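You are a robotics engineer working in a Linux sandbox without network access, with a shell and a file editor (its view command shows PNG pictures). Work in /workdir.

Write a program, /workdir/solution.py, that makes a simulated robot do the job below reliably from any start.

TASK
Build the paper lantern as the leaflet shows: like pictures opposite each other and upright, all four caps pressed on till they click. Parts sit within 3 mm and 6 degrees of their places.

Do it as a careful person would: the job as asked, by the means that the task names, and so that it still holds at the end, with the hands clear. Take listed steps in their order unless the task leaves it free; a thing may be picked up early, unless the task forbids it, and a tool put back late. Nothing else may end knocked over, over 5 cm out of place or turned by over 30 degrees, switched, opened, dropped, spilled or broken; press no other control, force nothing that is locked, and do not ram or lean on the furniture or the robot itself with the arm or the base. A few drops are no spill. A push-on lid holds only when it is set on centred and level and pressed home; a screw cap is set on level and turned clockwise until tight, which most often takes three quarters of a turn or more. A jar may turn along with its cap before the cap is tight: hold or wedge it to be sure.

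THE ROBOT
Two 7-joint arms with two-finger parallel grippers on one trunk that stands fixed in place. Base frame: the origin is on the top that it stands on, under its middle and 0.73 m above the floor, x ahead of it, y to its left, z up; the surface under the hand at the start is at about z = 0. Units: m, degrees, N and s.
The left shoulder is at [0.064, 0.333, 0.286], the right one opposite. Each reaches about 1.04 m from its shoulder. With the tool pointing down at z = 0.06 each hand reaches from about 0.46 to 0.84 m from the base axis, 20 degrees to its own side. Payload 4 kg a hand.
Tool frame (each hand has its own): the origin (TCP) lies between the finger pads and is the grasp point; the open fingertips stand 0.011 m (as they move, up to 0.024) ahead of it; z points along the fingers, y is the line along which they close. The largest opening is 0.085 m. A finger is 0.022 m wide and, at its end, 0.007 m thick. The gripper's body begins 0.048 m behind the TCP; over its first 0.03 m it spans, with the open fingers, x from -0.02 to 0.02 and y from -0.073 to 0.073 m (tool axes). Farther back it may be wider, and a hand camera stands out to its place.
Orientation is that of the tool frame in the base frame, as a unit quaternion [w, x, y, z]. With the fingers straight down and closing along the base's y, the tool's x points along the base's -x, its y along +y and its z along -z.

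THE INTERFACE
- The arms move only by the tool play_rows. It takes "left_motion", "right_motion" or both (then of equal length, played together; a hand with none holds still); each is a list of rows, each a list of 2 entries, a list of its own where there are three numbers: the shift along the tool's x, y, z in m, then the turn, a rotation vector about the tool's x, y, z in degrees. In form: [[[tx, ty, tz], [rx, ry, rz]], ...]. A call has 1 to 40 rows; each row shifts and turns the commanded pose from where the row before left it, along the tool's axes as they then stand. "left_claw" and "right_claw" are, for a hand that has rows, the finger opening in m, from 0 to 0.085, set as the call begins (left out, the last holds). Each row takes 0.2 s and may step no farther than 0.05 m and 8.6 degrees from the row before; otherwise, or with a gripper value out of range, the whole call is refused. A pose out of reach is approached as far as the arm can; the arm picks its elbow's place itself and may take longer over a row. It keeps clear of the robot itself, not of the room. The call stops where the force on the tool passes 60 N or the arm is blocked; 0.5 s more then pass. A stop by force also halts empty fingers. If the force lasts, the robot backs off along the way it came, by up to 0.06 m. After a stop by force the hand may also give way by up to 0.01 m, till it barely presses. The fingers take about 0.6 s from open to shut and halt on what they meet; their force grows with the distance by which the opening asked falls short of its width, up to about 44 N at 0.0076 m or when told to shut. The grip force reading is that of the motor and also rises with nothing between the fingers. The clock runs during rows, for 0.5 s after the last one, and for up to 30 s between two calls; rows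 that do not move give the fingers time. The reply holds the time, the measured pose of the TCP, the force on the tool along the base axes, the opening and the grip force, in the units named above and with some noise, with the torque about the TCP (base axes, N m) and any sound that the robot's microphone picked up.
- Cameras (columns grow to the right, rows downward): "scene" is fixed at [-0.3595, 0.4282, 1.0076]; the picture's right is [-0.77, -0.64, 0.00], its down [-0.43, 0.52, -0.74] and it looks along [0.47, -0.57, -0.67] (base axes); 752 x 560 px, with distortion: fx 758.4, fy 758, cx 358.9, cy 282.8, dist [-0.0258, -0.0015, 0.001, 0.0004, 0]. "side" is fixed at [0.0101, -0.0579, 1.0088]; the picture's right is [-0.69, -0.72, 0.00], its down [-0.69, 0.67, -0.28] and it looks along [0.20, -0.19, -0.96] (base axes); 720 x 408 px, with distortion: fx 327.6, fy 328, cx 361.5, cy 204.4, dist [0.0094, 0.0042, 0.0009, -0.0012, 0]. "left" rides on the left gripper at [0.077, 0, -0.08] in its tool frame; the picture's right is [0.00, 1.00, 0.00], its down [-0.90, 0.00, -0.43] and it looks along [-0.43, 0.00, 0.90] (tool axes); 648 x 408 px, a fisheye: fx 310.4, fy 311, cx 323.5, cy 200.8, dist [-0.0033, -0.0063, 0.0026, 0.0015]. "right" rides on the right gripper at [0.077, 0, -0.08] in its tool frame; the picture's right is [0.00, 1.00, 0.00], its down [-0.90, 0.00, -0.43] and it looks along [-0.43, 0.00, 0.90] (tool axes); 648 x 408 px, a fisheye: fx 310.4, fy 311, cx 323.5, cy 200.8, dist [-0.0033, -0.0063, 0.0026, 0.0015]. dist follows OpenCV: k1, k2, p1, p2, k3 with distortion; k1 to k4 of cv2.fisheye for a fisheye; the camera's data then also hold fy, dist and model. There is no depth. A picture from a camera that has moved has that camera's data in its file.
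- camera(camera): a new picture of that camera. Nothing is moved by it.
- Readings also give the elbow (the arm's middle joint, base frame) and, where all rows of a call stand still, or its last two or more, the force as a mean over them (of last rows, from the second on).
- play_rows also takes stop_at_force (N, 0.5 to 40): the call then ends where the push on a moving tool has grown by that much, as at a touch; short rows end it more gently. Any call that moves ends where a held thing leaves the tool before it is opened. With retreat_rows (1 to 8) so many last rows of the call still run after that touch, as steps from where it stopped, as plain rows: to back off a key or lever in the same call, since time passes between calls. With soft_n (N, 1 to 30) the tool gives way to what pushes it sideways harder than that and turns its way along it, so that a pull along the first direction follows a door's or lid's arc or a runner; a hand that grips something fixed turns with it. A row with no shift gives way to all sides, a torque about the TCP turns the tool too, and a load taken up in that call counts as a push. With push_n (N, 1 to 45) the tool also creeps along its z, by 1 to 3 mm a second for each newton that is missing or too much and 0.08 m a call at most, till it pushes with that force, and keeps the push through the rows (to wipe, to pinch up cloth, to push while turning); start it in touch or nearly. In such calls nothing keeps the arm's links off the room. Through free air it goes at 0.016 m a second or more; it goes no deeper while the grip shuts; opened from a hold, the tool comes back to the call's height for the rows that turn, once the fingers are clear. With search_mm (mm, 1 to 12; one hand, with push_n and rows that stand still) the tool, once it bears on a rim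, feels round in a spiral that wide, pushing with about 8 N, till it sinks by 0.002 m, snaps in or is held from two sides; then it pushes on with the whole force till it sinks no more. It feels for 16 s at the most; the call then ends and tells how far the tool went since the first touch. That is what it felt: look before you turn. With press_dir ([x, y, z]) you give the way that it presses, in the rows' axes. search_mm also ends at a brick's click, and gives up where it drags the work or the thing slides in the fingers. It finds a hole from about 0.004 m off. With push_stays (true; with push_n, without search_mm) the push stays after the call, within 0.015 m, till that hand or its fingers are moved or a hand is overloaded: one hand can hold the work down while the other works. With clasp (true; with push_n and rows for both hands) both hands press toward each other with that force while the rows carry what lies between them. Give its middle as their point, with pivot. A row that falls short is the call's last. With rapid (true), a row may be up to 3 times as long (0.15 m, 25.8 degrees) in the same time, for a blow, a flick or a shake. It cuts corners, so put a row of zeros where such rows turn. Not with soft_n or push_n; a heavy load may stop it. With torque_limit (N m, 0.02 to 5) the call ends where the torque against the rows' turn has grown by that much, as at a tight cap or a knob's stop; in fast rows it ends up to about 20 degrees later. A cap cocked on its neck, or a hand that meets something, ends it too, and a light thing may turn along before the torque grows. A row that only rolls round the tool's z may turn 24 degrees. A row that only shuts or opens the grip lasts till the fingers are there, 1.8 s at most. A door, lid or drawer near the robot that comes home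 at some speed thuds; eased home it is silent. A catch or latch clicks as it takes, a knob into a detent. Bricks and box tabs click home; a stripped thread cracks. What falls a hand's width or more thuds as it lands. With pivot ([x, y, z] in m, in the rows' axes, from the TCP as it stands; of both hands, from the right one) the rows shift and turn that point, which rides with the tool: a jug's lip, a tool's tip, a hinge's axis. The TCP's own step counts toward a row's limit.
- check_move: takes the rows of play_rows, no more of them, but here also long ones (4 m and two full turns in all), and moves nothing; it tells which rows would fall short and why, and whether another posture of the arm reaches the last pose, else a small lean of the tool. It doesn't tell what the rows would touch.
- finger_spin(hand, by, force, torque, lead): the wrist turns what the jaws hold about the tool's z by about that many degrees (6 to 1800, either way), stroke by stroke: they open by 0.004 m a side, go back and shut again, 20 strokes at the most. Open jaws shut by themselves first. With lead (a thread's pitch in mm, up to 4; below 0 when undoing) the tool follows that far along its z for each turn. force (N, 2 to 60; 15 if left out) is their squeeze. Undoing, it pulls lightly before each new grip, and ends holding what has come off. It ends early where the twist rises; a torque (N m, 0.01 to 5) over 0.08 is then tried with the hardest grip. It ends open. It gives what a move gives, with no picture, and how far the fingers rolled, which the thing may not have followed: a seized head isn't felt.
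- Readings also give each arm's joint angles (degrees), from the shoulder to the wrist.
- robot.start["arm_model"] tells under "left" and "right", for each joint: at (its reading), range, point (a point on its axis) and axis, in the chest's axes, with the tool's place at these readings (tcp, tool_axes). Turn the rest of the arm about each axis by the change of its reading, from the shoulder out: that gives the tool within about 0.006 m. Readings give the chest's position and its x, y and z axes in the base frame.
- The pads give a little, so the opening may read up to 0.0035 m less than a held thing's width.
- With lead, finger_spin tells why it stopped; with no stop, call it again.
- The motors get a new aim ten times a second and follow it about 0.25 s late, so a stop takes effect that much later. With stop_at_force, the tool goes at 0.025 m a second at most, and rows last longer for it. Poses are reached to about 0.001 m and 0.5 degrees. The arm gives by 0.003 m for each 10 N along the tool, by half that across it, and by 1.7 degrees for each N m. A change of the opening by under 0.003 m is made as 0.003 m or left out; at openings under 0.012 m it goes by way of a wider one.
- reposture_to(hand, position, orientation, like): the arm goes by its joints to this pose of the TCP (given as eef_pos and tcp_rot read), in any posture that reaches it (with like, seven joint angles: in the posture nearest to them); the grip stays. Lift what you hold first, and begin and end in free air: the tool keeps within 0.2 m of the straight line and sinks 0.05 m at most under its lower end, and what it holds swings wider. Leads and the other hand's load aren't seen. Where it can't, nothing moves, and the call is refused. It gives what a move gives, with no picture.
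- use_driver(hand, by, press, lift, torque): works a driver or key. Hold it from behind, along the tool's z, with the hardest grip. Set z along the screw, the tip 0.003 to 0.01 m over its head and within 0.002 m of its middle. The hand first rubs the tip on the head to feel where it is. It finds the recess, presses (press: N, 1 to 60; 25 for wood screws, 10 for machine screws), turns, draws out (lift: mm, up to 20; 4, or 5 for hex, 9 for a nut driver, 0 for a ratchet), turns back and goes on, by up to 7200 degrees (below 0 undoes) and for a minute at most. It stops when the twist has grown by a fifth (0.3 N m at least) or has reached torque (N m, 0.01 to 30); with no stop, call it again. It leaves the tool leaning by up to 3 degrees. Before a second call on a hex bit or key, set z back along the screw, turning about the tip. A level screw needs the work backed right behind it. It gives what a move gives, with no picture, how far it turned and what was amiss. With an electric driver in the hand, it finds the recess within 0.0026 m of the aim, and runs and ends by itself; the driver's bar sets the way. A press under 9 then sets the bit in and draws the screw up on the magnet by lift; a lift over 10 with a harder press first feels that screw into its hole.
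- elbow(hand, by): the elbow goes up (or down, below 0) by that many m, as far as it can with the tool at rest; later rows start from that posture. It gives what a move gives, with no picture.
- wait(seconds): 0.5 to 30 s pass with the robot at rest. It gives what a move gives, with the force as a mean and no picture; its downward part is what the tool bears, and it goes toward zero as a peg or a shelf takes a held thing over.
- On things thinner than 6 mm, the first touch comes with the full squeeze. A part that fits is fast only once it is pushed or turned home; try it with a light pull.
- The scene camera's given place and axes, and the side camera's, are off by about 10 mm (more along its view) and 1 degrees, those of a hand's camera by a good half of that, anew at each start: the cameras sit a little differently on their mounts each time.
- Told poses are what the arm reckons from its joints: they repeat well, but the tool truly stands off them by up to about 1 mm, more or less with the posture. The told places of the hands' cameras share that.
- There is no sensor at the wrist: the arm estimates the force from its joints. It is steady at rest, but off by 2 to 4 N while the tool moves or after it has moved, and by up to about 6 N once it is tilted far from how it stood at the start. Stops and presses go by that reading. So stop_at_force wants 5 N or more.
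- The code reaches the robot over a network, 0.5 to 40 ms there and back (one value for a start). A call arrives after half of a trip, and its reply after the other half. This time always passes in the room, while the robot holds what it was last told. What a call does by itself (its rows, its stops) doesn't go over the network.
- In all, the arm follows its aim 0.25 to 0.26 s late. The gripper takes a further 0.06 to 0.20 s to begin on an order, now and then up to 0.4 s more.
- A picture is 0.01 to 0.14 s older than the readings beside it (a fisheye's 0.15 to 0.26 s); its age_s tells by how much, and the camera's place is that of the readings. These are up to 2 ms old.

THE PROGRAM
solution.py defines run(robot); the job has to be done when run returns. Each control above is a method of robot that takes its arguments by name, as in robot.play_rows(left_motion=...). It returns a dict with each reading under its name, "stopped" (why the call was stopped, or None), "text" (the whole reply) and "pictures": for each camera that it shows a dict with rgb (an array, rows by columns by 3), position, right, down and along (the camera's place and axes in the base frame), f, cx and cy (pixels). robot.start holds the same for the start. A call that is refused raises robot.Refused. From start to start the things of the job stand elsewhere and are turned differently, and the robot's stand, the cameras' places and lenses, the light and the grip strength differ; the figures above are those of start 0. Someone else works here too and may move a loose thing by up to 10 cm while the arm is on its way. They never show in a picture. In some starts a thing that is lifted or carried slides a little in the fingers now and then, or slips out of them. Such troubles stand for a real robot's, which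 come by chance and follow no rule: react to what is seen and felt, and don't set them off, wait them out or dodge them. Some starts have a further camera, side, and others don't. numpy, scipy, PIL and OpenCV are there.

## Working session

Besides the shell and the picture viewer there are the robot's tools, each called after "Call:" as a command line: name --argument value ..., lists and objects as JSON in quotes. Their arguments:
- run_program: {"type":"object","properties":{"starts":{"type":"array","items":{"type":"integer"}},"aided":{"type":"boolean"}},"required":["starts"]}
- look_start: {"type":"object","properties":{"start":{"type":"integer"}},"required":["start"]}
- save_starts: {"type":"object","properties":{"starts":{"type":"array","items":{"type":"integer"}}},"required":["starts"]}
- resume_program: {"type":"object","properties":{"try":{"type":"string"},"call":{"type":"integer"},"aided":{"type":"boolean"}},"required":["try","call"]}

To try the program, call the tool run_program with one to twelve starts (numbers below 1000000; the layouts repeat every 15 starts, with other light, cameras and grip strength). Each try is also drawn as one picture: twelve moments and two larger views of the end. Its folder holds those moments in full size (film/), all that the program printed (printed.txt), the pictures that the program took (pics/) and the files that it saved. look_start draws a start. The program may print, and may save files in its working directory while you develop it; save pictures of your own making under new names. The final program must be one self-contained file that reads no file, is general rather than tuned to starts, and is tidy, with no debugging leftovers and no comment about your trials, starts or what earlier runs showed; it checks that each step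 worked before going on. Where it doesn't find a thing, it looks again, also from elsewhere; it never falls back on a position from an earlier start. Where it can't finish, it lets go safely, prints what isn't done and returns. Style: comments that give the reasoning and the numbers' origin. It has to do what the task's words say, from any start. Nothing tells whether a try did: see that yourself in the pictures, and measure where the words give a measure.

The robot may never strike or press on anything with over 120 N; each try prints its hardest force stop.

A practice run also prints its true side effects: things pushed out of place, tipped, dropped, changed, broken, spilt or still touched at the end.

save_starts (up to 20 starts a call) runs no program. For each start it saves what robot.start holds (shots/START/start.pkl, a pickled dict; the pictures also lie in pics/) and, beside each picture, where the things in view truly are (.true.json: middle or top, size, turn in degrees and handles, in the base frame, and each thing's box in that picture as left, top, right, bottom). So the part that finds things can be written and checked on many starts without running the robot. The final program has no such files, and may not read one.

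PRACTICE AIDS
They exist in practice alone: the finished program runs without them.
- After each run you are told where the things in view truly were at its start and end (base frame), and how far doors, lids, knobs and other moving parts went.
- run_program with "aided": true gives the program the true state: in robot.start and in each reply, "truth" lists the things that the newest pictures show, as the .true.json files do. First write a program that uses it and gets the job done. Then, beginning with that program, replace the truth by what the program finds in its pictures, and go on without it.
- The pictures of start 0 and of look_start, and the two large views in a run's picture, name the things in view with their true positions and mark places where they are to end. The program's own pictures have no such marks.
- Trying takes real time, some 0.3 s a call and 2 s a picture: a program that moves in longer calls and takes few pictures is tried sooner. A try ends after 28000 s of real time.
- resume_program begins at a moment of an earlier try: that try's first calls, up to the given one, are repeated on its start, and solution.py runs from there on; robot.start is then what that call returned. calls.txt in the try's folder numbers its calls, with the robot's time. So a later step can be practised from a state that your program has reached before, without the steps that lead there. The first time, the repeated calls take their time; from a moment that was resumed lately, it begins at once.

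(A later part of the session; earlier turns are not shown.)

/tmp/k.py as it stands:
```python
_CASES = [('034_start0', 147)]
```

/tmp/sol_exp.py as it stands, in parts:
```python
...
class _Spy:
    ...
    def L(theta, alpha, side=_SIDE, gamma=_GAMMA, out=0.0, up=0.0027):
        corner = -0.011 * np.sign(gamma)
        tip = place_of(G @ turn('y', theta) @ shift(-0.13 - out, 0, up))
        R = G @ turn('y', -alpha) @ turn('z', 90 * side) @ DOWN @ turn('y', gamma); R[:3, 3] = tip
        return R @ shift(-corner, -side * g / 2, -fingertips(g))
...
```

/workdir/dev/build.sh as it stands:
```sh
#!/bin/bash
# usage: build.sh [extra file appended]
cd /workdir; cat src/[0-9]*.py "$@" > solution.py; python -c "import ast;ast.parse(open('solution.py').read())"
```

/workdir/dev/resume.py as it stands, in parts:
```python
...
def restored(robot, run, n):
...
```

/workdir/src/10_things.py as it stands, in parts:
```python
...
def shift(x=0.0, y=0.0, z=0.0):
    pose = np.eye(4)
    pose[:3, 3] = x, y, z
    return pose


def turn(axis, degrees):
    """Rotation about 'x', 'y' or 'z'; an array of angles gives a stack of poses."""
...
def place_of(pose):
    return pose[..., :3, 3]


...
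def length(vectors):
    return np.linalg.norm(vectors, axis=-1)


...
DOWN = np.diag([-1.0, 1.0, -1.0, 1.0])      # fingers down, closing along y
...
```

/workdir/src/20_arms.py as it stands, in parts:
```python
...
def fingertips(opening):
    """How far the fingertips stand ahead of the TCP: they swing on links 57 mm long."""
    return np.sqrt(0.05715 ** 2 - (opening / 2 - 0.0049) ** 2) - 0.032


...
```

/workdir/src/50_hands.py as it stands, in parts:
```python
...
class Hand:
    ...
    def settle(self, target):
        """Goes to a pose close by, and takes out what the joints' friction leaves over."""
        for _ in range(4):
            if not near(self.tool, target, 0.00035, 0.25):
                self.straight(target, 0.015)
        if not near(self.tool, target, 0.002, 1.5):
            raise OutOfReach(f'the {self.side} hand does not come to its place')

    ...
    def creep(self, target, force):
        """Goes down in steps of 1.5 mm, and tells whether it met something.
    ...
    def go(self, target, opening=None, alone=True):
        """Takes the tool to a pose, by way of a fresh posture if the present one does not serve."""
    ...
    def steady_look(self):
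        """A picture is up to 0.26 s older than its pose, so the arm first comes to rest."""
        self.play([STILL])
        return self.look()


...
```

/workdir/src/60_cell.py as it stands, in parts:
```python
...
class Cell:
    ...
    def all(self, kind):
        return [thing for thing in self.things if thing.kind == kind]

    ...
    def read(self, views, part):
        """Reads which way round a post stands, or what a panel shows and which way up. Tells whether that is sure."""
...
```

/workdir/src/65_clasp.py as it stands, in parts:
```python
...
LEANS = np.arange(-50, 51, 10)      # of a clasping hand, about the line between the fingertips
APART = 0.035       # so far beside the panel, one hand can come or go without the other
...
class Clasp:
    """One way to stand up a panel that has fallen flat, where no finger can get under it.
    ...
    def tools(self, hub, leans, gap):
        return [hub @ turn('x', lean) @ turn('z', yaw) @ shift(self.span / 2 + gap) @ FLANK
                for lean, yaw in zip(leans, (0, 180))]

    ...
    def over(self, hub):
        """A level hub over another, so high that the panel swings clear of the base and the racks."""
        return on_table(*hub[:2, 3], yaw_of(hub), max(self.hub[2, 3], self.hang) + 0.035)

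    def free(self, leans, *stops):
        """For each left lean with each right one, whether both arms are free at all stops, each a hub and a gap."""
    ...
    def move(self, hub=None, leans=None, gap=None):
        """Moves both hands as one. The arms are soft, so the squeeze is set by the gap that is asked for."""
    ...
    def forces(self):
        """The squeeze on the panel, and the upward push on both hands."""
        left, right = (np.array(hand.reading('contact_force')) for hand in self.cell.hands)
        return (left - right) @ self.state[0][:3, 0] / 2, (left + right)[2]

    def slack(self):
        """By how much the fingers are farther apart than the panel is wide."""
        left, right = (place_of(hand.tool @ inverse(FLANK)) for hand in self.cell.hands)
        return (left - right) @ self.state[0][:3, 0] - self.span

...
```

```bash
cd /workdir; cat dev/exp14.py dev/exp11.py dev/resume.py; ls runs | sed -n '/^05[4-9]/p;/^06/p' | tr '\n' ' '; for r in 058_start0 059_start0 060_start0 061_start0; do echo == $r; grep -v "^END\|^ *$" runs/$r/printed.txt | cut -c1-170 | head -14; done
```

```text
def _run(robot):
    cell = restored(robot, '034_start0', 147); L, R = cell.hands
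    cell.things = [t for t in cell.things if t.kind != 'panel' or t.host]
    def truth():
        T = robot.r.camera(camera='scene').get('truth')
        return [(x['centre'], x['yaw'], x['tilt']) for x in T if ('panel' in x['name'] and x['centre'][1] > 0.08)]
    def show(what): print(what, *[(np.round(place_of(h.tool) * 1000, 1), h.reading('contact_force')) for h in cell.hands], truth())
    (c, yaw, _), = truth()
    F = on_table(c[0], c[1], wrap(yaw, 90)) @ shift(0, _OFF)      # x across the panel; top toward +y
    def tool(h, out, side, gap):
        return F @ turn('z', h) @ shift(0.052 + gap, 0, 0.0) @ turn('y', out) @ turn('x', side) @ turn('z', 180) @ DOWN @ shift(0.011, -0.005 * np.sign(side), -fingertips(0))
    balls = hand_balls(0); best = []
    for h in (0, 180):
        for o1, s1, o2, s2 in itertools.product((_OUT,), (10, -10, 20, -20, 30, -30), repeat=2):
            T = [tool(h, o1, s1, 0.005), tool(h + 180, o2, s2, 0.005)]
            ok = [hand.room(planning=True).allows(np.array([shift(z=0.003) @ t, shift(z=0.16) @ t]), balls, 0).all() for hand, t in zip(cell.hands, T)]
            if all(ok):
                (a, ra), (b, rb) = [hand.arm.balls(hand.arm.solve(t), balls) for hand, t in zip(cell.hands, T)]
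                gap = (length(a[:, None] - b) - ra[:, None] - rb).min()
                if gap > 0.005: best.append((o1 + o2 + abs(s1) + abs(s2), gap, h, o1, s1, o2, s2))
    best.sort(); print(len(best), best[:3]); _, _, h, o1, s1, o2, s2 = best[0]
    T = [tool(h, o1, s1, 0.005), tool(h + 180, o2, s2, 0.005)]
    far = [tool(h, o1, s1, 0.08), tool(h + 180, o2, s2, 0.08)]
    R.go(shift(z=0.08) @ far[1], 0)
    L.reposture(L.raised(20, L.arm.solve(T[0])[6])); L.travel(shift(z=0.08) @ far[0], 0)
    for hand, t in zip(cell.hands, T):
        hand.straight(shift(z=0.03) @ t); hand.settle(shift(z=0.004) @ t); hand.creep(shift(z=-0.008) @ t, 3); sunk = hand.tool[2, 3] - t[2, 3]; print('sunk', sunk)
        pass
    show('down')
    def both(motions, **k):
        rows = {hand.side + '_motion': rows_through([hand.tool, *(m @ hand.tool for m in motions)]) for hand in cell.hands}
        r = cell.call('play_rows', **rows, **k)
    x = F[:3, 0] * (1 if h == 0 else -1)
    for n in range(12):
        cell.call('play_rows', **{hand.side + '_motion': rows_through([hand.tool, shift(*(s * 0.0015 * x)) @ hand.tool]) + [STILL] * 2 for hand, s in zip(cell.hands, (-1, 1))}); show('in')
        if (np.array(L.reading('contact_force')) - R.reading('contact_force')) @ x / 2 > _PUSH: break
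    both([np.eye(4)] * 3); show('still')
    for n in range(2):
        both([shift(z=z) for z in np.linspace(0, 0.08, 12)[1:]] + [shift(z=0.08)] * 2); show('up')
    def twist(angles):
        rows = {}
        for hand, a, t, sd in zip(cell.hands, angles, T, (s1, s2)):
            p = place_of(hand.tool @ shift(-0.011, 0.005 * np.sign(sd) * _Y, fingertips(0) - 0.0025))
            about = on_table(p[0], p[1], yaw_of(F), p[2])
            rows[hand.side + '_motion'] = rows_through([about @ turn('x', b) @ inverse(about) @ hand.tool for b in np.linspace(0, a, 9)]) + [STILL] * 2
        cell.call('play_rows', **rows); show(angles)
    sg = np.sign(s1) * (1 if h == 0 else -1)
    for n in range(4):
        twist((20 * sg, -20 * sg)); twist((-20 * sg, 20 * sg))
    L.steady_look(); R.steady_look()


def _run(robot):
    cell = restored(robot, '034_start0', 147); hand = cell.hands[0]
    at = shift(0.55, 0.36, 0)
    hand.go(at @ shift(z=0.08) @ DOWN, 0)
    for op, axis, leans in ((0, 'x', (0, 10, 20, 30, 45, -10, -20, -30, -45)), (0, 'y', (0, 10, 20, 35, -10, -20, -35))):
        for lean in leans:
            tool = at @ turn(axis, lean) @ DOWN
            tips = np.array([(x, y, fingertips(op)) for x in (-0.011, 0.011) for y in (-0.0065, 0.0065)])
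            tool = shift(z=-carry(tool, tips)[:, 2].min()) @ tool
            hand.straight(shift(z=0.03) @ hand.tool); hand.straight(shift(z=0.03) @ tool); hand.settle(shift(z=0.004) @ tool)
            out, last = [], hand.tool
            for k in range(1, 9):
                aim = shift(z=0.004 - 0.0012 * k) @ tool
                hand.play(rows_through([last, aim]) + [STILL] * 2); last = aim
                out.append((round((hand.tool[2, 3] - tool[2, 3]) * 1000, 1), hand.reading('contact_force')[2]))
                if out[-1][1] > 6: break
            print(axis, lean, out[-4:])
    hand.straight(shift(z=0.03) @ hand.tool)


# ===== development: go on from a saved model =====
def restored(robot, run, n):
    shots = _pk.load(open('/workdir/runs/%s/shots.pkl' % run, 'rb'))['shots']
    s = [x for x in shots if x['n'] <= n and x['cam'] != 'scene'][-1]
    start = dict(_pk.load(open('/workdir/shots/0/start.pkl', 'rb'))); start.update(robot.start); robot.start = start
    c = Cell(robot); c.readings = robot.last = robot.wait(seconds=0.5); T = []
    for k, p, pic, host in s['things']: t = Thing(k, p.copy()); t.picture = pic; T.append(t)
    c.things = T
    for t, x in zip(T, s['things']):
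        if x[3] is not None: t.seat = Seat(T[x[3]], inverse(T[x[3]].pose) @ t.pose, 0.014); t.seat = c.seat_of(t) or t.seat
        t.strayed = t.pose[2, 2] < 0.95
    for h, m in zip(c.hands, s['mounts']): h.mount = m.copy(); h.doubt = 0.003
    g = np.array([(x, y) for x in np.arange(0.1, 0.6, 0.02) for y in np.arange(-0.6, 0.6, 0.02)]); c.spots = g[np.argsort(length(g - (0.4, 0)))]
    return c
def _truth(name, far=0.02):
    return [(x['centre'], x['yaw'], x['tilt']) for x in _LOG['spy'].r.camera(camera='scene').get('truth') if name in x['name'] and x['tilt'] > 3]
054_start0 055_start0 056_start0 057_start3000 057_start3001 057_start3002 057_start3003 057_start3004 057_start3005 057_start3006 057_start3007 058_start0 059_start0 060_start0 061_start0 062_start0 063_start3003 == 058_start0
  [5] t=245.9 elbow  ['left hand out of reach, approached as far as the arm can: row 1'] [0.4858, 0.2847, 0.0688] F [0.0, -1.1, 1.3] 0.068 0.1
down [487.9 283.2  17. ] [0.5, -0.3, 4.8] 0.068 0.8 [([0.45, 0.231, 0.003], -179.0, 90)]
up a bit [487.6 283.3  19.7] [0.1, 0.0, -0.9] 0.068 0.0 [([0.45, 0.231, 0.003], -179.0, 90)]
shut [487.7 283.3  20.1] [0.9, -0.8, 0.8] 0.056 0.5 [([0.448, 0.229, 0.003], -179.0, 90)]
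later [487.7 283.3  20.1] [0.9, -0.8, 0.9] 0.056 0.0 [([0.448, 0.229, 0.003], -179.0, 90)]
lifted [487.8 282.9  38.8] [0.5, 1.1, -0.9] 0.056 0.1 [([0.447, 0.228, 0.003], -179.0, 90)]
later [487.5 282.9  38.4] [0.5, 1.1, -0.9] 0.056 0.1 [([0.447, 0.228, 0.003], -179.0, 90)]
down [495.5 290.4  22.9] [2.2, -2.0, 5.9] 0.0381 0.2 [([0.447, 0.228, 0.003], -179.0, 90)]
up a bit [495.  290.6  25.6] [-0.6, 0.4, -1.0] 0.0381 0.1 [([0.447, 0.228, 0.003], -179.0, 90)]
shut [495.4 290.1  24.7] [0.2, -0.5, -0.7] 0.0 35.2 [([0.434, 0.212, 0.003], -177.0, 90)]
later [495.4 290.1  24.7] [0.2, -0.5, -0.7] 0.0 35.8 [([0.434, 0.212, 0.003], -177.0, 90)]
lifted [495.6 290.4  45.2] [0.2, -0.3, -0.4] 0.0 35.3 [([0.434, 0.212, 0.003], -177.0, 90)]
later [495.2 289.9  45.4] [0.1, 0.0, -0.5] 0.0 35.1 [([0.434, 0.212, 0.003], -177.0, 90)]
down [467.1 261.5  22.7] [1.7, 0.0, 2.7] 0.058 0.4 [([0.434, 0.212, 0.003], -177.0, 90)]
== 059_start0
10 [(36, np.float64(0.03620910230211863), 0, 8, 10, 8, -10), (36, np.float64(0.043017552270171115), 0, 8, -10, 8, -10), (51, np.float64(0.020626839676072366), 0, 8, 25, 8
  [6] t=250.9 elbow  ['right hand out of reach, approached as far as the arm can: row 1'] [0.3061, 0.2726, 0.103] F [1.3, 1.9, 0.4] 0.0 35.3
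sunk 0.002249472113828175
sunk 0.001349472113828177
down (array([520.5, 277.2,  27.9]), [-0.2, 0.7, -0.1]) (array([378.1, 275.4,  27.3]), [1.6, 1.7, 0.4]) [([0.45, 0.231, 0.003], -179.0, 90)]
clasped (array([495.8, 277. ,  29.8]), [3.4, 0.0, 4.0]) (array([403.5, 277. ,  30.3]), [-3.2, 0.8, 6.1]) [([0.444, 0.229, 0.003], -177.0, 90)]
still (array([495.7, 277. ,  29.8]), [3.4, -0.1, 4.0]) (array([403.5, 277. ,  30.3]), [-3.1, 0.8, 6.1]) [([0.444, 0.229, 0.003], -177.0, 90)]
up (array([487.6, 278.4,  53.3]), [8.6, 1.9, -1.1]) (array([408.7, 278.5,  53.3]), [-8.0, 0.0, 1.2]) [([0.443, 0.229, 0.003], -177.0, 90)]
up (array([487.7, 278.4,  78.4]), [9.0, 1.7, -2.8]) (array([409. , 278. ,  78.1]), [-8.7, 0.8, 2.2]) [([0.443, 0.229, 0.003], -177.0, 90)]
up (array([487.3, 277.7, 103.7]), [8.2, 2.0, -1.7]) (array([408.9, 277.6, 103.5]), [-9.1, -0.5, 2.0]) [([0.443, 0.229, 0.003], -177.0, 90)]
up (array([486.9, 277.8, 128.4]), [10.5, 2.0, -0.9]) (array([408.6, 277.8, 128.2]), [-8.3, -0.6, 2.3]) [([0.443, 0.229, 0.003], -177.0, 90)]
up (array([486.7, 277.9, 153.6]), [8.7, 2.9, -0.8]) (array([408.7, 278.4, 153.4]), [-8.7, -2.0, 2.4]) [([0.443, 0.229, 0.003], -177.0, 90)]
up (array([486.9, 277.6, 178.4]), [10.1, 3.9, -0.1]) (array([408.7, 278.5, 178.5]), [-7.2, -1.9, 0.8]) [([0.443, 0.229, 0.003], -177.0, 90)]
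still (array([486.9, 277.6, 178.4]), [10.1, 3.9, 0.0]) (array([408.7, 278.5, 178.5]), [-7.2, -2.0, 0.8]) [([0.443, 0.229, 0.003], -177.0, 90)]
== 060_start0
11 [(20, np.float64(0.010993898962083908), 0, 0, -10, 0, -10), (30, np.float64(0.025885903656996057), 0, 0, -10, 0, -20), (30, np.float64(0.025885903656996098), 0, 0, -20
  [6] t=250.1 elbow  ['right hand out of reach, approached as far as the arm can: row 1'] [0.31, 0.2736, 0.1055] F [1.9, 0.8, 1.1] 0.0 35.4
sunk -0.0009289043458030818
sunk -0.0015289043458030817
down (array([517.3, 277.3,  24.5]), [-2.7, 1.2, 7.6]) (array([382.2, 274.9,  23.9]), [0.0, -0.6, 4.7]) [([0.45, 0.231, 0.003], -179.0, 90)]
in (array([517.2, 277.3,  24.5]), [-0.8, 0.8, 6.8]) (array([382.4, 275.6,  23.9]), [-0.5, -0.8, 4.9]) [([0.45, 0.231, 0.003], -179.0, 90)]
in (array([517.1, 277.3,  24.5]), [1.2, 0.5, 5.9]) (array([383.2, 276.2,  23.8]), [-1.6, 0.5, 4.6]) [([0.45, 0.231, 0.003], -179.0, 90)]
in (array([516.4, 277.1,  24.6]), [3.9, -0.4, 5.6]) (array([385.2, 276.6,  23.8]), [-1.3, 0.0, 4.6]) [([0.45, 0.231, 0.003], -179.0, 90)]
in (array([514.9, 277. ,  24.6]), [3.7, 0.2, 5.9]) (array([386.8, 276.9,  24. ]), [-1.8, 1.6, 4.1]) [([0.45, 0.231, 0.003], -179.0, 90)]
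in (array([513.8, 277.2,  24.5]), [3.4, -0.3, 4.4]) (array([388. , 276.4,  23.7]), [-2.0, 1.4, 4.5]) [([0.451, 0.23, 0.003], -179.0, 90)]
in (array([513.6, 277.2,  24.6]), [6.9, -0.6, 4.2]) (array([388.1, 276.4,  23.7]), [-3.1, 0.4, 5.3]) [([0.451, 0.23, 0.003], -179.0, 90)]
in (array([513.5, 277.2,  24.7]), [8.0, 0.1, 3.7]) (array([388.1, 276.5,  23.7]), [-4.4, 0.3, 5.8]) [([0.451, 0.23, 0.003], -179.0, 90)]
in (array([513.4, 277.2,  24.7]), [9.9, -0.3, 2.7]) (array([388.1, 276.5,  23.7]), [-6.0, 0.0, 6.0]) [([0.451, 0.23, 0.003], -179.0, 90)]
in (array([512.9, 277. ,  24.7]), [12.2, -1.3, 3.2]) (array([387.7, 277. ,  23.7]), [-9.0, -0.4, 6.7]) [([0.45, 0.231, 0.003], -180.0, 90)]
== 061_start0
11 [(20, np.float64(0.010993898962083908), 0, 0, -10, 0, -10), (30, np.float64(0.025885903656996057), 0, 0, -10, 0, -20), (30, np.float64(0.025885903656996098), 0, 0, -20
  [5] t=247.2 elbow  ['right hand out of reach, approached as far as the arm can: row 1'] [0.6303, -0.0404, 0.2164] F [3.5, 1.2, -0.3] 0.0 35.5
sunk -0.0009289043458030818
sunk -0.001628904345803081
down (array([517. , 276.3,  24.5]), [0.1, -1.2, 5.8]) (array([381.1, 275.6,  23.8]), [-0.9, -1.1, 4.4]) [([0.45, 0.231, 0.003], -179.0, 90)]
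in (array([517. , 276.3,  24.5]), [2.0, -1.6, 5.2]) (array([381.4, 275.8,  23.8]), [-2.0, -0.7, 4.5]) [([0.45, 0.231, 0.003], -179.0, 90)]
in (array([516.9, 276.3,  24.5]), [4.0, -2.1, 4.2]) (array([382. , 276. ,  23.7]), [-2.4, 0.1, 4.3]) [([0.45, 0.231, 0.003], -179.0, 90)]
in (array([516. , 276.4,  24.5]), [4.4, -1.0, 4.8]) (array([383.4, 276.5,  23.8]), [-3.6, -0.1, 5.2]) [([0.45, 0.231, 0.003], -179.0, 90)]
in (array([513.8, 276.6,  24.6]), [5.7, -0.6, 4.5]) (array([385.5, 276.8,  23.9]), [-3.1, 0.2, 4.0]) [([0.45, 0.231, 0.003], -179.0, 90)]
in (array([512.7, 276.1,  24.3]), [4.8, 0.2, 4.9]) (array([386.4, 276.5,  23.9]), [-3.2, 0.7, 3.8]) [([0.45, 0.23, 0.003], -179.0, 90)]
in (array([512.4, 276.1,  24.4]), [6.5, -0.8, 4.9]) (array([386.9, 276.6,  23.9]), [-5.1, -1.5, 4.7]) [([0.45, 0.23, 0.003], -179.0, 90)]
in (array([512.3, 276.1,  24.5]), [7.8, -1.3, 3.0]) (array([387. , 276.8,  23.8]), [-7.0, -1.9, 5.3]) [([0.45, 0.23, 0.003], -179.0, 90)]
still (array([512.3, 276.1,  24.5]), [7.7, -1.3, 3.0]) (array([387. , 276.9,  23.8]), [-7.0, -1.8, 5.3]) [([0.45, 0.231, 0.003], -179.0, 90)]
up (array([511.3, 275.2, 102.9]), [5.5, -1.1, 0.1]) (array([386.1, 276.6,  98.7]), [-4.8, 1.9, 0.6]) [([0.448, 0.23, 0.079], -179.0, 90)]
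```

```bash
cd /workdir; cp src/65_clasp.py dev/clasp_twist.py; sed -n 75,276p src/50_hands.py
```

```text
        """The whole arm as it stands."""
        own = hand_balls(self.reading('opening'))
        points, radii = self.arm.balls(self.joints, own)
        points[:len(own)] = carry(self.tool, own[:, :3])
        column = np.c_[np.linspace(self.arm.foot, self.arm.shoulder, 9), np.full(9, 0.048)]
        return np.vstack([np.c_[points, radii], column])

    def look(self):
        picture = self.cell.robot.camera(camera=self.side)['pictures'][self.side]
        mast = [np.c_[np.linspace(a, b, 30), np.full(30, radius)] for a, b, radius in Room.MAST]
        return View(picture, self, np.vstack([self.balls(), self.other.balls(), *mast]))

    # -------------------------------------------------------------------------------- rows

    def command(self, control, **arguments):
        """Makes a call that moves this hand and tells whether it was stopped. A held thing has to be there still."""
        stopped = self.cell.call(control, **arguments)['stopped'] or ''
        if self.held is not None:
            self.held.pose = self.tool @ inverse(self.grip)
            if 'left the tool' in stopped or not self.holds(self.held):
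                thing, self.held = self.held, None
                self.cell.lose(thing)
                raise Trouble(f'the {thing.kind} slipped out of the {self.side} hand')
        return bool(stopped)

    def play(self, rows, opening=None, **guards):
        """Plays rows and tells whether they were stopped."""
        claw = {} if opening is None else {f'{self.side}_claw': float(np.clip(opening, 0, FULLY_OPEN))}
        return any(self.command('play_rows', **{f'{self.side}_motion': rows[first:first + 40]}, **claw, **guards)
                   for first in range(0, len(rows), 40))

    def holds(self, thing):
        """The pads give by up to 3.5 mm, and the motor must be pressing."""
        width = HANDLING[thing.kind].width
        return max(0.0008, width - 0.005) < self.reading('opening') < width + 0.004 and self.reading('grasp_force') > 6

    def set_fingers(self, opening):
        self.play([STILL] * 2, opening)

    def grasp(self, thing, grip):
        """Shuts the fingers on a thing, which then sits midway between them."""
        self.play([STILL] * 4, 0)
        if not self.holds(thing):
            raise Trouble(f'the fingers did not get hold of the {thing.kind}')
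        self.held, self.grip, self.gripped, thing.seat = thing, grip, self.reading('opening'), None

    def straight(self, target, pace=0.03):
        if self.play(rows_through([self.tool, *spaced([self.tool, target], pace)])):
            raise Trouble(f'the {self.side} hand was stopped: {self.cell.readings["stopped"]}')

    def settle(self, target):
        """Goes to a pose close by, and takes out what the joints' friction leaves over."""
        for _ in range(4):
            if not near(self.tool, target, 0.00035, 0.25):
                self.straight(target, 0.015)
        if not near(self.tool, target, 0.002, 1.5):
            raise OutOfReach(f'the {self.side} hand does not come to its place')

    def feel(self, target, force):
        """Goes toward a pose slowly, and tells whether it was stopped by a touch."""
        return self.play(rows_through([self.tool, *spaced([self.tool, target], 0.005)]), stop_at_force=force)

    def creep(self, target, force):
        """Goes down in steps of 1.5 mm, and tells whether it met something.

        The force is read at rest, where it is good to 1 N, so this feels a far lighter touch.
        """
        forces = []
        for row in rows_through([self.tool, *spaced([self.tool, target], 0.0015)]):
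            self.play([row, STILL, STILL])
            forces.append(self.reading('contact_force')[2])
            if forces[-1] - np.median(forces) > force:
                return True
        return False

    def can_follow(self, poses):
        """Asks the robot whether it can take the tool through these poses from where it is."""
        poses = [self.tool, *poses]
        reply = self.cell.robot.check_move(**{f'{self.side}_motion': rows_through(poses)})
        return 'every row is in reach' in reply['text']

    # -------------------------------------------------------------------------------- paths

    def posture(self):
        """The elbow-up posture for the tool's present pose, its roll counted as the wrist stands."""
        q = self.arm.solve(self.tool)
        q[6] = self.joints[6] + wrap(q[6] - self.joints[6])
        return q

    def lift_elbow(self):
        """In rows the arm may let its elbow sink to one side, where the paths leave no room for it."""
        if self.reading('elbow')[2] < self.arm.chain(self.posture())[0][2] - 0.025:
            self.command('elbow', hand=self.side, by=0.4)

    def travel(self, target, opening=None):
        """Takes the tool to a pose along a free path; the fingers open or shut on the way."""
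        self.lift_elbow()
        legs = self.room().route(self.posture(), self.arm.solve(target), self.tool_balls(opening), self.held)
        if legs is None or self.avoids(target):
            raise OutOfReach(f'no free path for the {self.side} hand')
        legs[0][0], legs[-1][-1] = self.tool, target
        if not self.can_follow(thinned(np.vstack(legs))):
            raise OutOfReach(f'the {self.side} arm cannot follow its path')
        # The motors lag, so the tool rests for a row between legs rather than cut the corner.
        pace = 0.045 if self.held is None else 0.03
        rows = [row for leg in legs for row in rows_through([leg[0], *spaced(leg, pace)]) + [STILL]]
        # Within 14 rows the elbow sinks by about 0.15 m at most, which leaves it over the leaflet.
        for stretch in np.array_split(np.array(rows, float), -(-len(rows) // 14)):
            if self.play(stretch.tolist(), opening):
                break
            self.lift_elbow()
        if self.cell.readings['stopped'] or not near(self.tool, target, 0.012, 6):
            self.barred.append(target)
            self.cell.doubted = place_of(self.tool)
            raise Trouble(f'the {self.side} hand did not arrive: {self.cell.readings["stopped"]}')

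    def reposture(self, q):
        """Goes by the joints to a raised posture; this undoes the drift of the elbow in rows.

        The tool may leave the straight line by 0.2 m only, so a long swing is made in parts.
        """
        self.rise()
        start = self.raised(*self.posture()[[0, 6]])
        for stop in np.linspace(start, q, int(abs(q[0] - start[0]) // 75) + 2)[1:]:
            tool = self.arm.chain(stop)[2]
            self.command('reposture_to', hand=self.side, position=place_of(tool).tolist(),
                         orientation=np.roll(Rotation.from_matrix(tool[:3, :3]).as_quat(), 1).tolist(),
                         like=(stop * self.arm.signs).tolist())

    def rise(self):
        """Takes the hand up to where it may move by its joints, as that can sink by 0.05 m."""
        if carry(self.tool, self.tool_balls()[:, :3])[:, 2].min() > 0.33 and lean_of(self.tool) < 35:
            return
        q = self.posture()
        for swing, roll in itertools.product((0, -25, 25), (q[6], 0.7 * q[6])):
            try:
                return self.travel(self.arm.chain(self.raised(np.clip(q[0] + swing, -150, 150), roll))[2])
            except OutOfReach:
                continue
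        self.straight(shift(z=max(0.03, 0.37 - self.tool[2, 3])) @ self.tool)

    def park(self):
        if np.abs(self.joints - self.parked).max() > 10:
            try:
                self.reposture(self.parked)
            except OutOfReach:
                self.travel(self.arm.chain(self.parked)[2])

    def go(self, target, opening=None, alone=True):
        """Takes the tool to a pose, by way of a fresh posture if the present one does not serve."""
        if alone:
            self.other.park()
        if self.held is not None or abs(self.joints[2]) < 45:
            try:
                return self.travel(target, opening)
            except OutOfReach:
                pass
        q = self.arm.solve(target)
        self.reposture(self.raised(np.clip(q[0] * self.outward, -70, 150) * self.outward, q[6]))
        self.travel(target, opening)

    def aim_at(self, target, distance, opening, slant=0.0, bearing=0.0, roll=None):
        """Aims the fingers at a point and tells whether the hand got there. They point straight down
        as nearly as the arm can, or else the camera looks from slant degrees toward bearing.
        """
        grid = np.array([(s, b, r, d) for s in (0, 12, 24, 36, 48) for b in (ROUND if s else [0])
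                         for r in ROUND for d in (distance, 1.4 * distance)], float)
        back = np.tile(np.eye(4), (len(grid), 1, 1))
        back[:, 2, 3] = -grid[:, 3]
        poses = shift(*target) @ turn('z', grid[:, 1]) @ turn('y', grid[:, 0]) @ turn('z', grid[:, 2]) @ DOWN @ back
        q = self.arm.solve(poses)
        wished = (turn('z', bearing) @ turn('y', slant))[:3, 2]
        sight = unit(carry(poses, [CAMERA if slant else (0, 0, 0)])[:, 0] - target)
        costs = np.degrees(np.arccos(np.clip(sight @ wished, -1, 1))) + 0.15 * grid[:, 0] + 12 * (grid[:, 3] > distance)
        costs += 0.03 * np.abs(q[:, 6] - self.joints[6]) if roll is None else 0.4 * np.abs(q[:, 6] - roll)
        costs += np.maximum(0, 10 - self.arm.slack(q))
        poses = poses[np.argsort(costs)]
        for pose in poses[self.room(planning=True).allows(poses, self.tool_balls(opening), 0.02)][:6]:
            try:
                self.go(pose, opening)
                return True
            except OutOfReach:
                continue
        return False

    def view_of(self, target, distance, slant=0.0, bearing=0.0, roll=None):
        """A picture of a point, or None."""
        if self.aim_at(target, distance, FULLY_OPEN if self.held is None else None, slant, bearing, roll):
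            return self.steady_look()
        return None

    def steady_look(self):
        """A picture is up to 0.26 s older than its pose, so the arm first comes to rest."""
        self.play([STILL])
        return self.look()


def thinned(poses, count=30):
    """No more than count poses of a path, its end among them."""
    return list(poses[np.unique(np.linspace(0, len(poses) - 1, count + 1).round().astype(int))[1:]])
```

```bash
cd /workdir; cat > dev/exp16.py <<'EOF'

def _tools(self, hub, leans, gap):
    out = []
    for lean, yaw, s in zip(leans, (0, 180), (-1, 1)):
        low = np.where(np.asarray(lean) < 0, -s, s)
        corner = np.where(low[..., None, None] > 0, turn('z', _ROLL) @ shift(0, -0.007), turn('z', -_ROLL) @ shift(0, 0.007))
        out.append(hub @ turn('x', lean) @ turn('z', yaw) @ shift(self.span / 2 + gap) @ turn('y', _SPLAY) @ corner @ turn('z', 180) @ DOWN @ shift(0.011, 0, -fingertips(0)))
    return out
Clasp.tools = _tools
def _run(robot):
    cell = restored(robot, '034_start0', 147); L, R = cell.hands
    p = [t for t in cell.all('panel') if t.host is None][0]
    def truth():
        T = robot.r.camera(camera='scene').get('truth')
        return [(x['centre'], x['yaw'], x['tilt']) for x in T if ('panel' in x['name'] and x['centre'][1] > 0.08)]
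    print(truth(), p.middle)
    grid = np.array([LEANS] * 2); best = []
    for yaw, flip in itertools.product((0,), (0, 180)):
        k = Clasp(cell, p, yaw, 0.02, flip); hub = k.hub; high = k.over(hub)
        ok = k.free(grid, (shift(z=0.003) @ hub, 0.004), (high, 0), (high, APART))
        best += [(length(l - 0) + 20 * (l == 0).sum(), n, l, k) for n, l in enumerate(LEANS[np.argwhere(ok)])]
    _, _, leans, k = min(best, key=lambda b: b[:2]); print(len(best), leans)
    hub = k.hub; k.state = k.over(hub), leans, APART
    for hand, tool in zip(cell.hands, k.tools(*k.state)):
        hand.go(tool, 0, alone=hand is L); hand.settle(tool)
    def show(w): print(w, 'gap %.1f F %.1f %.1f slack %.1f' % (k.state[2] * 1e3, *k.forces(), k.slack() * 1e3), [round(h.tool[2, 3] - t[2, 3], 4) for h, t in zip(cell.hands, k.tools(*k.state))], truth())
    k.slack = lambda: sum(s * (place_of(h.tool) - place_of(t)) @ k.state[0][:3, 0] for s, h, t in zip((1, -1), cell.hands, k.tools(*k.state[:2], 0)))
    k.move(gap=0.005); k.move(shift(z=0.015) @ hub)
    for hand, tool in zip(cell.hands, k.tools(hub, leans, 0.005)):
        hand.settle(shift(z=0.008) @ tool); hand.creep(shift(z=-0.006) @ tool, 2)
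    k.state = hub, leans, 0.005; show('down')
    for n in range(10):
        k.move(gap=k.state[2] - 0.0015); show('in')
        if k.forces()[0] > 6: break
    for z in (0.01, 0.03, 0.06, 0.09, 0.12, 0.145):
        k.move(shift(z=z) @ hub); show('up %.2f' % z)
    L.steady_look(); R.steady_look()
    for n in range(8):
        k.move(gap=k.state[2] + 0.0008); show('out')
EOF
echo "_ROLL, _SPLAY = 6, 6" > /tmp/k.py; dev/build.sh dev/trace.py dev/resume.py dev/exp16.py /tmp/k.py
```

```text
(no output)
```

Call:
resume_program --try "034_start0" --call 147 --aided true

```text
start 0: the program ran to its end; ended at 327 s after 101 calls; force stops 0; side effects: none; picture: runs/064_start0/film.png
truly, at the start (base frame, m): lantern base middle [0.272, -0.188, 0.013], turned -66.0 degrees; battery candle middle [0.03, -0.193, 0.036], turned 2.0 degrees; grooved post middle [0.342, -0.397, 0.095], turned -106.0 degrees; grooved post middle [0.329, -0.445, 0.095], turned -16.0 degrees; grooved post middle [0.315, -0.493, 0.095], turned -106.0 degrees; grooved post middle [0.301, -0.541, 0.095], turned 164.0 degrees; toadstool panel middle [0.201, 0.03, 0.071], turned -92.0 degrees; fir panel middle [0.246, 0.029, 0.071], turned -92.0 degrees; toadstool panel middle [0.336, 0.026, 0.071], turned -92.0 degrees; fir panel middle [0.291, 0.027, 0.071], turned -92.0 degrees; crown frame middle [0.061, -0.575, 0.006], turned -9.0 degrees; post cap middle [0.059, -0.069, 0.011], turned -114.0 degrees; post cap middle [0.028, -0.255, 0.011], turned 112.0 degrees; post cap middle [0.17, -0.352, 0.011], turned 143.0 degrees; post cap middle [0.141, -0.434, 0.011], turned -18.0 degrees; panel rack middle [0.266, 0.028, 0.014], turned -92.0 degrees
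truly, at the end (base frame, m): lantern base middle [0.272, -0.188, 0.013], turned -66.0 degrees; battery candle middle [0.03, -0.193, 0.036], turned 2.0 degrees; grooved post middle [0.342, -0.397, 0.095], turned -106.0 degrees; grooved post middle [0.329, -0.445, 0.095], turned -16.0 degrees; grooved post middle [0.315, -0.493, 0.095], turned -106.0 degrees; grooved post middle [0.301, -0.541, 0.095], turned 164.0 degrees; toadstool panel middle [0.202, 0.031, 0.071], turned -92.0 degrees; fir panel middle [0.247, 0.029, 0.071], turned -92.0 degrees; toadstool panel middle [0.337, 0.025, 0.071], turned -92.0 degrees; fir panel middle [0.45, 0.231, 0.003], turned -179.0 degrees; crown frame middle [0.061, -0.575, 0.006], turned -9.0 degrees; post cap middle [0.059, -0.069, 0.011], turned -114.0 degrees; post cap middle [0.028, -0.255, 0.011], turned 112.0 degrees; post cap middle [0.17, -0.352, 0.011], turned 143.0 degrees; post cap middle [0.141, -0.434, 0.011], turned -18.0 degrees; panel rack middle [0.268, 0.028, 0.014], turned -92.0 degrees
```

```bash
cd /workdir; grep -v "^END\|^ *$" runs/064_start0/printed.txt | cut -c1-190
```

```text
[([0.45, 0.231, 0.003], -179.0, 90)] [0.45  0.208 0.058]
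62 [-10  10]
  [13] t=261.0 elbow  ['right hand out of reach, approached as far as the arm can: row 1'] [0.3518, 0.2346, 0.1687] F [0.9, 1.4, 1.7] 0.0 35.1
down gap 5.0 F -0.4 2.0 slack 10.5 [np.float64(-0.0042), np.float64(-0.0065)] [([0.45, 0.231, 0.003], -179.0, 90)]
in gap 3.5 F 0.1 0.6 slack 7.3 [np.float64(-0.0049), np.float64(-0.0064)] [([0.45, 0.231, 0.003], -179.0, 90)]
in gap 2.0 F -0.7 0.1 slack 4.4 [np.float64(-0.0048), np.float64(-0.0065)] [([0.45, 0.231, 0.003], -179.0, 90)]
in gap 0.5 F -0.9 -0.5 slack 1.9 [np.float64(-0.005), np.float64(-0.0066)] [([0.45, 0.231, 0.003], -179.0, 90)]
in gap -1.0 F 0.2 -0.5 slack -1.2 [np.float64(-0.005), np.float64(-0.0067)] [([0.45, 0.231, 0.003], -179.0, 90)]
in gap -2.5 F -0.5 -0.4 slack -4.9 [np.float64(-0.005), np.float64(-0.0065)] [([0.45, 0.231, 0.003], -179.0, 90)]
in gap -4.0 F -0.6 0.4 slack -8.1 [np.float64(-0.0054), np.float64(-0.0066)] [([0.45, 0.231, 0.003], -179.0, 90)]
in gap -5.5 F -0.6 1.6 slack -10.6 [np.float64(-0.0054), np.float64(-0.0067)] [([0.45, 0.231, 0.003], -179.0, 90)]
in gap -7.0 F 0.3 0.0 slack -14.2 [np.float64(-0.0054), np.float64(-0.0068)] [([0.45, 0.231, 0.003], -179.0, 90)]
in gap -8.5 F -1.2 1.1 slack -17.2 [np.float64(-0.0054), np.float64(-0.007)] [([0.45, 0.231, 0.003], -179.0, 90)]
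in gap -10.0 F -0.9 0.7 slack -20.0 [np.float64(-0.0054), np.float64(-0.0069)] [([0.45, 0.231, 0.003], -179.0, 90)]
up 0.01 gap -10.0 F -0.6 0.0 slack -20.5 [np.float64(-0.0059), np.float64(-0.0066)] [([0.45, 0.231, 0.003], -179.0, 90)]
up 0.03 gap -10.0 F -0.2 1.3 slack -20.7 [np.float64(-0.0054), np.float64(-0.0074)] [([0.45, 0.231, 0.003], -179.0, 90)]
up 0.06 gap -10.0 F -0.4 0.1 slack -20.5 [np.float64(-0.0056), np.float64(-0.0072)] [([0.45, 0.231, 0.003], -179.0, 90)]
up 0.09 gap -10.0 F -0.8 -0.3 slack -20.4 [np.float64(-0.0061), np.float64(-0.0071)] [([0.45, 0.231, 0.003], -179.0, 90)]
up 0.12 gap -10.0 F -0.5 -0.5 slack -20.1 [np.float64(-0.006), np.float64(-0.0072)] [([0.45, 0.231, 0.003], -179.0, 90)]
up 0.14 gap -10.0 F -1.2 -0.5 slack -19.5 [np.float64(-0.0061), np.float64(-0.0076)] [([0.45, 0.231, 0.003], -179.0, 90)]
out gap -9.2 F -1.3 -0.5 slack -19.7 [np.float64(-0.0062), np.float64(-0.0077)] [([0.45, 0.231, 0.003], -179.0, 90)]
out gap -8.4 F -1.0 -0.7 slack -17.2 [np.float64(-0.0064), np.float64(-0.0074)] [([0.45, 0.231, 0.003], -179.0, 90)]
out gap -7.6 F -0.9 -0.8 slack -15.0 [np.float64(-0.0064), np.float64(-0.0075)] [([0.45, 0.231, 0.003], -179.0, 90)]
out gap -6.8 F -0.8 0.3 slack -14.4 [np.float64(-0.0065), np.float64(-0.0076)] [([0.45, 0.231, 0.003], -179.0, 90)]
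out gap -6.0 F -0.8 1.3 slack -12.1 [np.float64(-0.0065), np.float64(-0.0076)] [([0.45, 0.231, 0.003], -179.0, 90)]
out gap -5.2 F -0.8 0.0 slack -11.0 [np.float64(-0.0064), np.float64(-0.0077)] [([0.45, 0.231, 0.003], -179.0, 90)]
out gap -4.4 F -1.0 1.9 slack -8.8 [np.float64(-0.0061), np.float64(-0.0079)] [([0.45, 0.231, 0.003], -179.0, 90)]
out gap -3.6 F -1.2 1.9 slack -8.4 [np.float64(-0.0061), np.float64(-0.0082)] [([0.45, 0.231, 0.003], -179.0, 90)]
real time 70 s, cpu 3 s
```

```bash
cd /workdir; sed -i "s/    print(truth(), p.middle)/    p.pose = on_table(0.45, 0.231, 1, 0.0027) @ turn('x', -90) @ shift(z=-0.065); p.seat = None; print(truth(), p.middle)/; s/round(h.tool\[2, 3\] - t\[2, 3\], 4)/round(float(h.tool[2, 3] - t[2, 3]) * 1e3, 1)/" dev/exp16.py; dev/build.sh dev/trace.py dev/resume.py dev/exp16.py /tmp/k.py
```

```text
(no output)
```

Call:
resume_program --try "034_start0" --call 147 --aided true

```text
start 0: the program ran to its end; ended at 320 s after 91 calls; force stops 0; side effects: none; picture: runs/065_start0/film.png
truly, at the start (base frame, m): lantern base middle [0.272, -0.188, 0.013], turned -66.0 degrees; battery candle middle [0.03, -0.193, 0.036], turned 2.0 degrees; grooved post middle [0.342, -0.397, 0.095], turned -106.0 degrees; grooved post middle [0.329, -0.445, 0.095], turned -16.0 degrees; grooved post middle [0.315, -0.493, 0.095], turned -106.0 degrees; grooved post middle [0.301, -0.541, 0.095], turned 164.0 degrees; toadstool panel middle [0.201, 0.03, 0.071], turned -92.0 degrees; fir panel middle [0.246, 0.029, 0.071], turned -92.0 degrees; toadstool panel middle [0.336, 0.026, 0.071], turned -92.0 degrees; fir panel middle [0.291, 0.027, 0.071], turned -92.0 degrees; crown frame middle [0.061, -0.575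, 0.006], turned -9.0 degrees; post cap middle [0.059, -0.069, 0.011], turned -114.0 degrees; post cap middle [0.028, -0.255, 0.011], turned 112.0 degrees; post cap middle [0.17, -0.352, 0.011], turned 143.0 degrees; post cap middle [0.141, -0.434, 0.011], turned -18.0 degrees; panel rack middle [0.266, 0.028, 0.014], turned -92.0 degrees
truly, at the end (base frame, m): lantern base middle [0.272, -0.188, 0.013], turned -66.0 degrees; battery candle middle [0.03, -0.193, 0.036], turned 2.0 degrees; grooved post middle [0.342, -0.397, 0.095], turned -106.0 degrees; grooved post middle [0.329, -0.445, 0.095], turned -16.0 degrees; grooved post middle [0.315, -0.493, 0.095], turned -106.0 degrees; grooved post middle [0.301, -0.541, 0.095], turned 164.0 degrees; toadstool panel middle [0.202, 0.031, 0.071], turned -92.0 degrees; fir panel middle [0.247, 0.029, 0.071], turned -92.0 degrees; toadstool panel middle [0.337, 0.025, 0.071], turned -92.0 degrees; fir panel middle [0.458, 0.221, 0.003], turned 175.0 degrees; crown frame middle [0.061, -0.575, 0.006], turned -9.0 degrees; post cap middle [0.059, -0.069, 0.011], turned -114.0 degrees; post cap middle [0.028, -0.255, 0.011], turned 112.0 degrees; post cap middle [0.17, -0.352, 0.011], turned 143.0 degrees; post cap middle [0.141, -0.434, 0.011], turned -18.0 degrees; panel rack middle [0.268, 0.028, 0.014], turned -92.0 degrees
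```

```bash
cd /workdir; grep -v "^END\|^ *$" runs/065_start0/printed.txt | cut -c1-190
```

```text
[([0.45, 0.231, 0.003], -179.0, 90)] [0.45  0.231 0.003]
41 [-10  10]
  [13] t=259.5 elbow  ['right hand out of reach, approached as far as the arm can: row 1'] [0.3511, 0.2753, 0.1682] F [0.6, 1.8, 1.0] 0.0 35.7
down gap 5.0 F -0.1 7.7 slack 9.1 [-1.3, -2.1] [([0.45, 0.231, 0.003], -179.0, 90)]
in gap 3.5 F 1.7 9.2 slack 8.4 [-1.3, -2.2] [([0.45, 0.231, 0.003], -179.0, 90)]
in gap 2.0 F 2.0 7.6 slack 5.3 [-1.4, -2.1] [([0.45, 0.231, 0.003], -179.0, 90)]
in gap 0.5 F 2.2 6.6 slack 2.2 [-1.4, -2.0] [([0.45, 0.23, 0.003], -179.0, 90)]
in gap -1.0 F 2.6 6.9 slack -0.7 [-1.2, -2.0] [([0.449, 0.23, 0.003], -178.0, 90)]
in gap -2.5 F 3.2 7.0 slack -2.0 [-1.2, -2.0] [([0.448, 0.23, 0.003], -178.0, 90)]
in gap -4.0 F 5.0 7.9 slack -2.2 [-1.2, -2.0] [([0.448, 0.23, 0.003], -178.0, 90)]
in gap -5.5 F 6.7 7.7 slack -2.6 [-1.2, -2.0] [([0.448, 0.23, 0.003], -178.0, 90)]
up 0.01 gap -5.5 F 5.7 -1.4 slack -2.4 [-2.5, -6.8] [([0.447, 0.23, 0.01], -178.0, 90)]
up 0.03 gap -5.5 F 5.5 -0.5 slack -2.4 [-2.2, -6.1] [([0.447, 0.23, 0.03], -178.0, 90)]
up 0.06 gap -5.5 F 5.4 1.5 slack -2.2 [-3.0, -6.6] [([0.448, 0.23, 0.059], -178.0, 90)]
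up 0.09 gap -5.5 F 5.4 0.0 slack -2.4 [-2.9, -7.1] [([0.448, 0.23, 0.089], -178.0, 89)]
up 0.12 gap -5.5 F 5.9 0.4 slack -2.4 [-3.3, -6.5] [([0.448, 0.231, 0.119], -178.0, 89)]
up 0.14 gap -5.5 F 6.5 -0.5 slack -2.5 [-3.6, -7.0] [([0.447, 0.231, 0.143], -179.0, 89)]
out gap -4.7 F 5.8 0.2 slack -2.1 [-3.6, -6.8] [([0.448, 0.231, 0.143], -178.0, 89)]
out gap -3.9 F 4.7 1.4 slack -1.9 [-3.8, -6.8] [([0.448, 0.231, 0.143], -178.0, 89)]
out gap -3.1 F 4.8 1.5 slack -1.9 [-3.9, -6.6] [([0.448, 0.231, 0.143], -178.0, 89)]
out gap -2.3 F 3.2 1.7 slack -1.7 [-3.5, -6.8] [([0.449, 0.23, 0.144], -178.0, 89)]
out gap -1.5 F 3.2 2.4 slack -1.6 [-3.9, -5.7] [([0.45, 0.23, 0.144], -177.0, 89)]
out gap -0.7 F 2.1 0.5 slack -1.5 [-2.9, -4.7] [([0.45, 0.23, 0.145], -178.0, 89)]
out gap 0.1 F 1.0 0.4 slack -1.3 [-3.0, -4.5] [([0.45, 0.23, 0.145], -178.0, 89)]
  [67] t=320.1 play_rows  ['heard: thud'] [0.5155, 0.2755, 0.1689] F [-0.7, 1.2, -0.1] 0.0 35.5
out gap 0.9 F -1.1 0.9 slack 1.0 [-3.0, -4.8] [([0.458, 0.221, 0.003], 175.0, 90)]
real time 67 s, cpu 3 s
```

```bash
cd /workdir; python - <<'EOF'
s=open('dev/exp16.py').read()
i=s.index("    for z in (0.01, 0.03")
s=s[:i]+'''    for z in (0.02, 0.145):
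        k.move(shift(z=z) @ hub); show('up %.2f' % z)
    k.move(gap=k.state[2] + _EASE); show('eased')
    print(k.free(np.array([[-40, -30, -20, -10, 0, 10, 20, 30, 40]] * 2), (k.state[0], 0)).astype(int))
    for n in range(8):
        k.move(leans=leans + _TW); show('tw'); k.move(leans=leans); show('back')
    L.steady_look(); R.steady_look()
'''
s=s.replace("low = np.where(np.asarray(lean) < 0, -s, s)","low = np.where(np.asarray(lean) * 0 + (lean if self.leans is None else self.leans[int(yaw > 0)]) < 0, -s, s)")
s=s.replace("    hub = k.hub; k.state","    k.leans = leans; hub = k.hub; k.state")
open('dev/exp16.py','w').write(s)
EOF
echo "_ROLL, _SPLAY, _EASE, _TW = 6, 6, 0.0015, np.array([-15, 15])" > /tmp/k.py; dev/build.sh dev/trace.py dev/resume.py dev/exp16.py /tmp/k.py
```

```text
(no output)
```

Call:
resume_program --try "034_start0" --call 147 --aided true

```text
start 0: the program ran to its end; ended at 337 s after 95 calls; force stops 0; side effects: none; picture: runs/066_start0/film.png
truly, at the start (base frame, m): lantern base middle [0.272, -0.188, 0.013], turned -66.0 degrees; battery candle middle [0.03, -0.193, 0.036], turned 2.0 degrees; grooved post middle [0.342, -0.397, 0.095], turned -106.0 degrees; grooved post middle [0.329, -0.445, 0.095], turned -16.0 degrees; grooved post middle [0.315, -0.493, 0.095], turned -106.0 degrees; grooved post middle [0.301, -0.541, 0.095], turned 164.0 degrees; toadstool panel middle [0.201, 0.03, 0.071], turned -92.0 degrees; fir panel middle [0.246, 0.029, 0.071], turned -92.0 degrees; toadstool panel middle [0.336, 0.026, 0.071], turned -92.0 degrees; fir panel middle [0.291, 0.027, 0.071], turned -92.0 degrees; crown frame middle [0.061, -0.575, 0.006], turned -9.0 degrees; post cap middle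 [0.059, -0.069, 0.011], turned -114.0 degrees; post cap middle [0.028, -0.255, 0.011], turned 112.0 degrees; post cap middle [0.17, -0.352, 0.011], turned 143.0 degrees; post cap middle [0.141, -0.434, 0.011], turned -18.0 degrees; panel rack middle [0.266, 0.028, 0.014], turned -92.0 degrees
truly, at the end (base frame, m): lantern base middle [0.272, -0.188, 0.013], turned -66.0 degrees; battery candle middle [0.03, -0.193, 0.036], turned 2.0 degrees; grooved post middle [0.342, -0.397, 0.095], turned -106.0 degrees; grooved post middle [0.329, -0.445, 0.095], turned -16.0 degrees; grooved post middle [0.315, -0.493, 0.095], turned -106.0 degrees; grooved post middle [0.301, -0.541, 0.095], turned 164.0 degrees; toadstool panel middle [0.202, 0.031, 0.071], turned -92.0 degrees; fir panel middle [0.247, 0.029, 0.071], turned -92.0 degrees; toadstool panel middle [0.337, 0.025, 0.071], turned -92.0 degrees; fir panel middle [0.462, 0.307, 0.003], turned -175.0 degrees; crown frame middle [0.061, -0.575, 0.006], turned -9.0 degrees; post cap middle [0.059, -0.069, 0.011], turned -114.0 degrees; post cap middle [0.028, -0.255, 0.011], turned 112.0 degrees; post cap middle [0.17, -0.352, 0.011], turned 143.0 degrees; post cap middle [0.141, -0.434, 0.011], turned -18.0 degrees; panel rack middle [0.268, 0.028, 0.014], turned -92.0 degrees
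```

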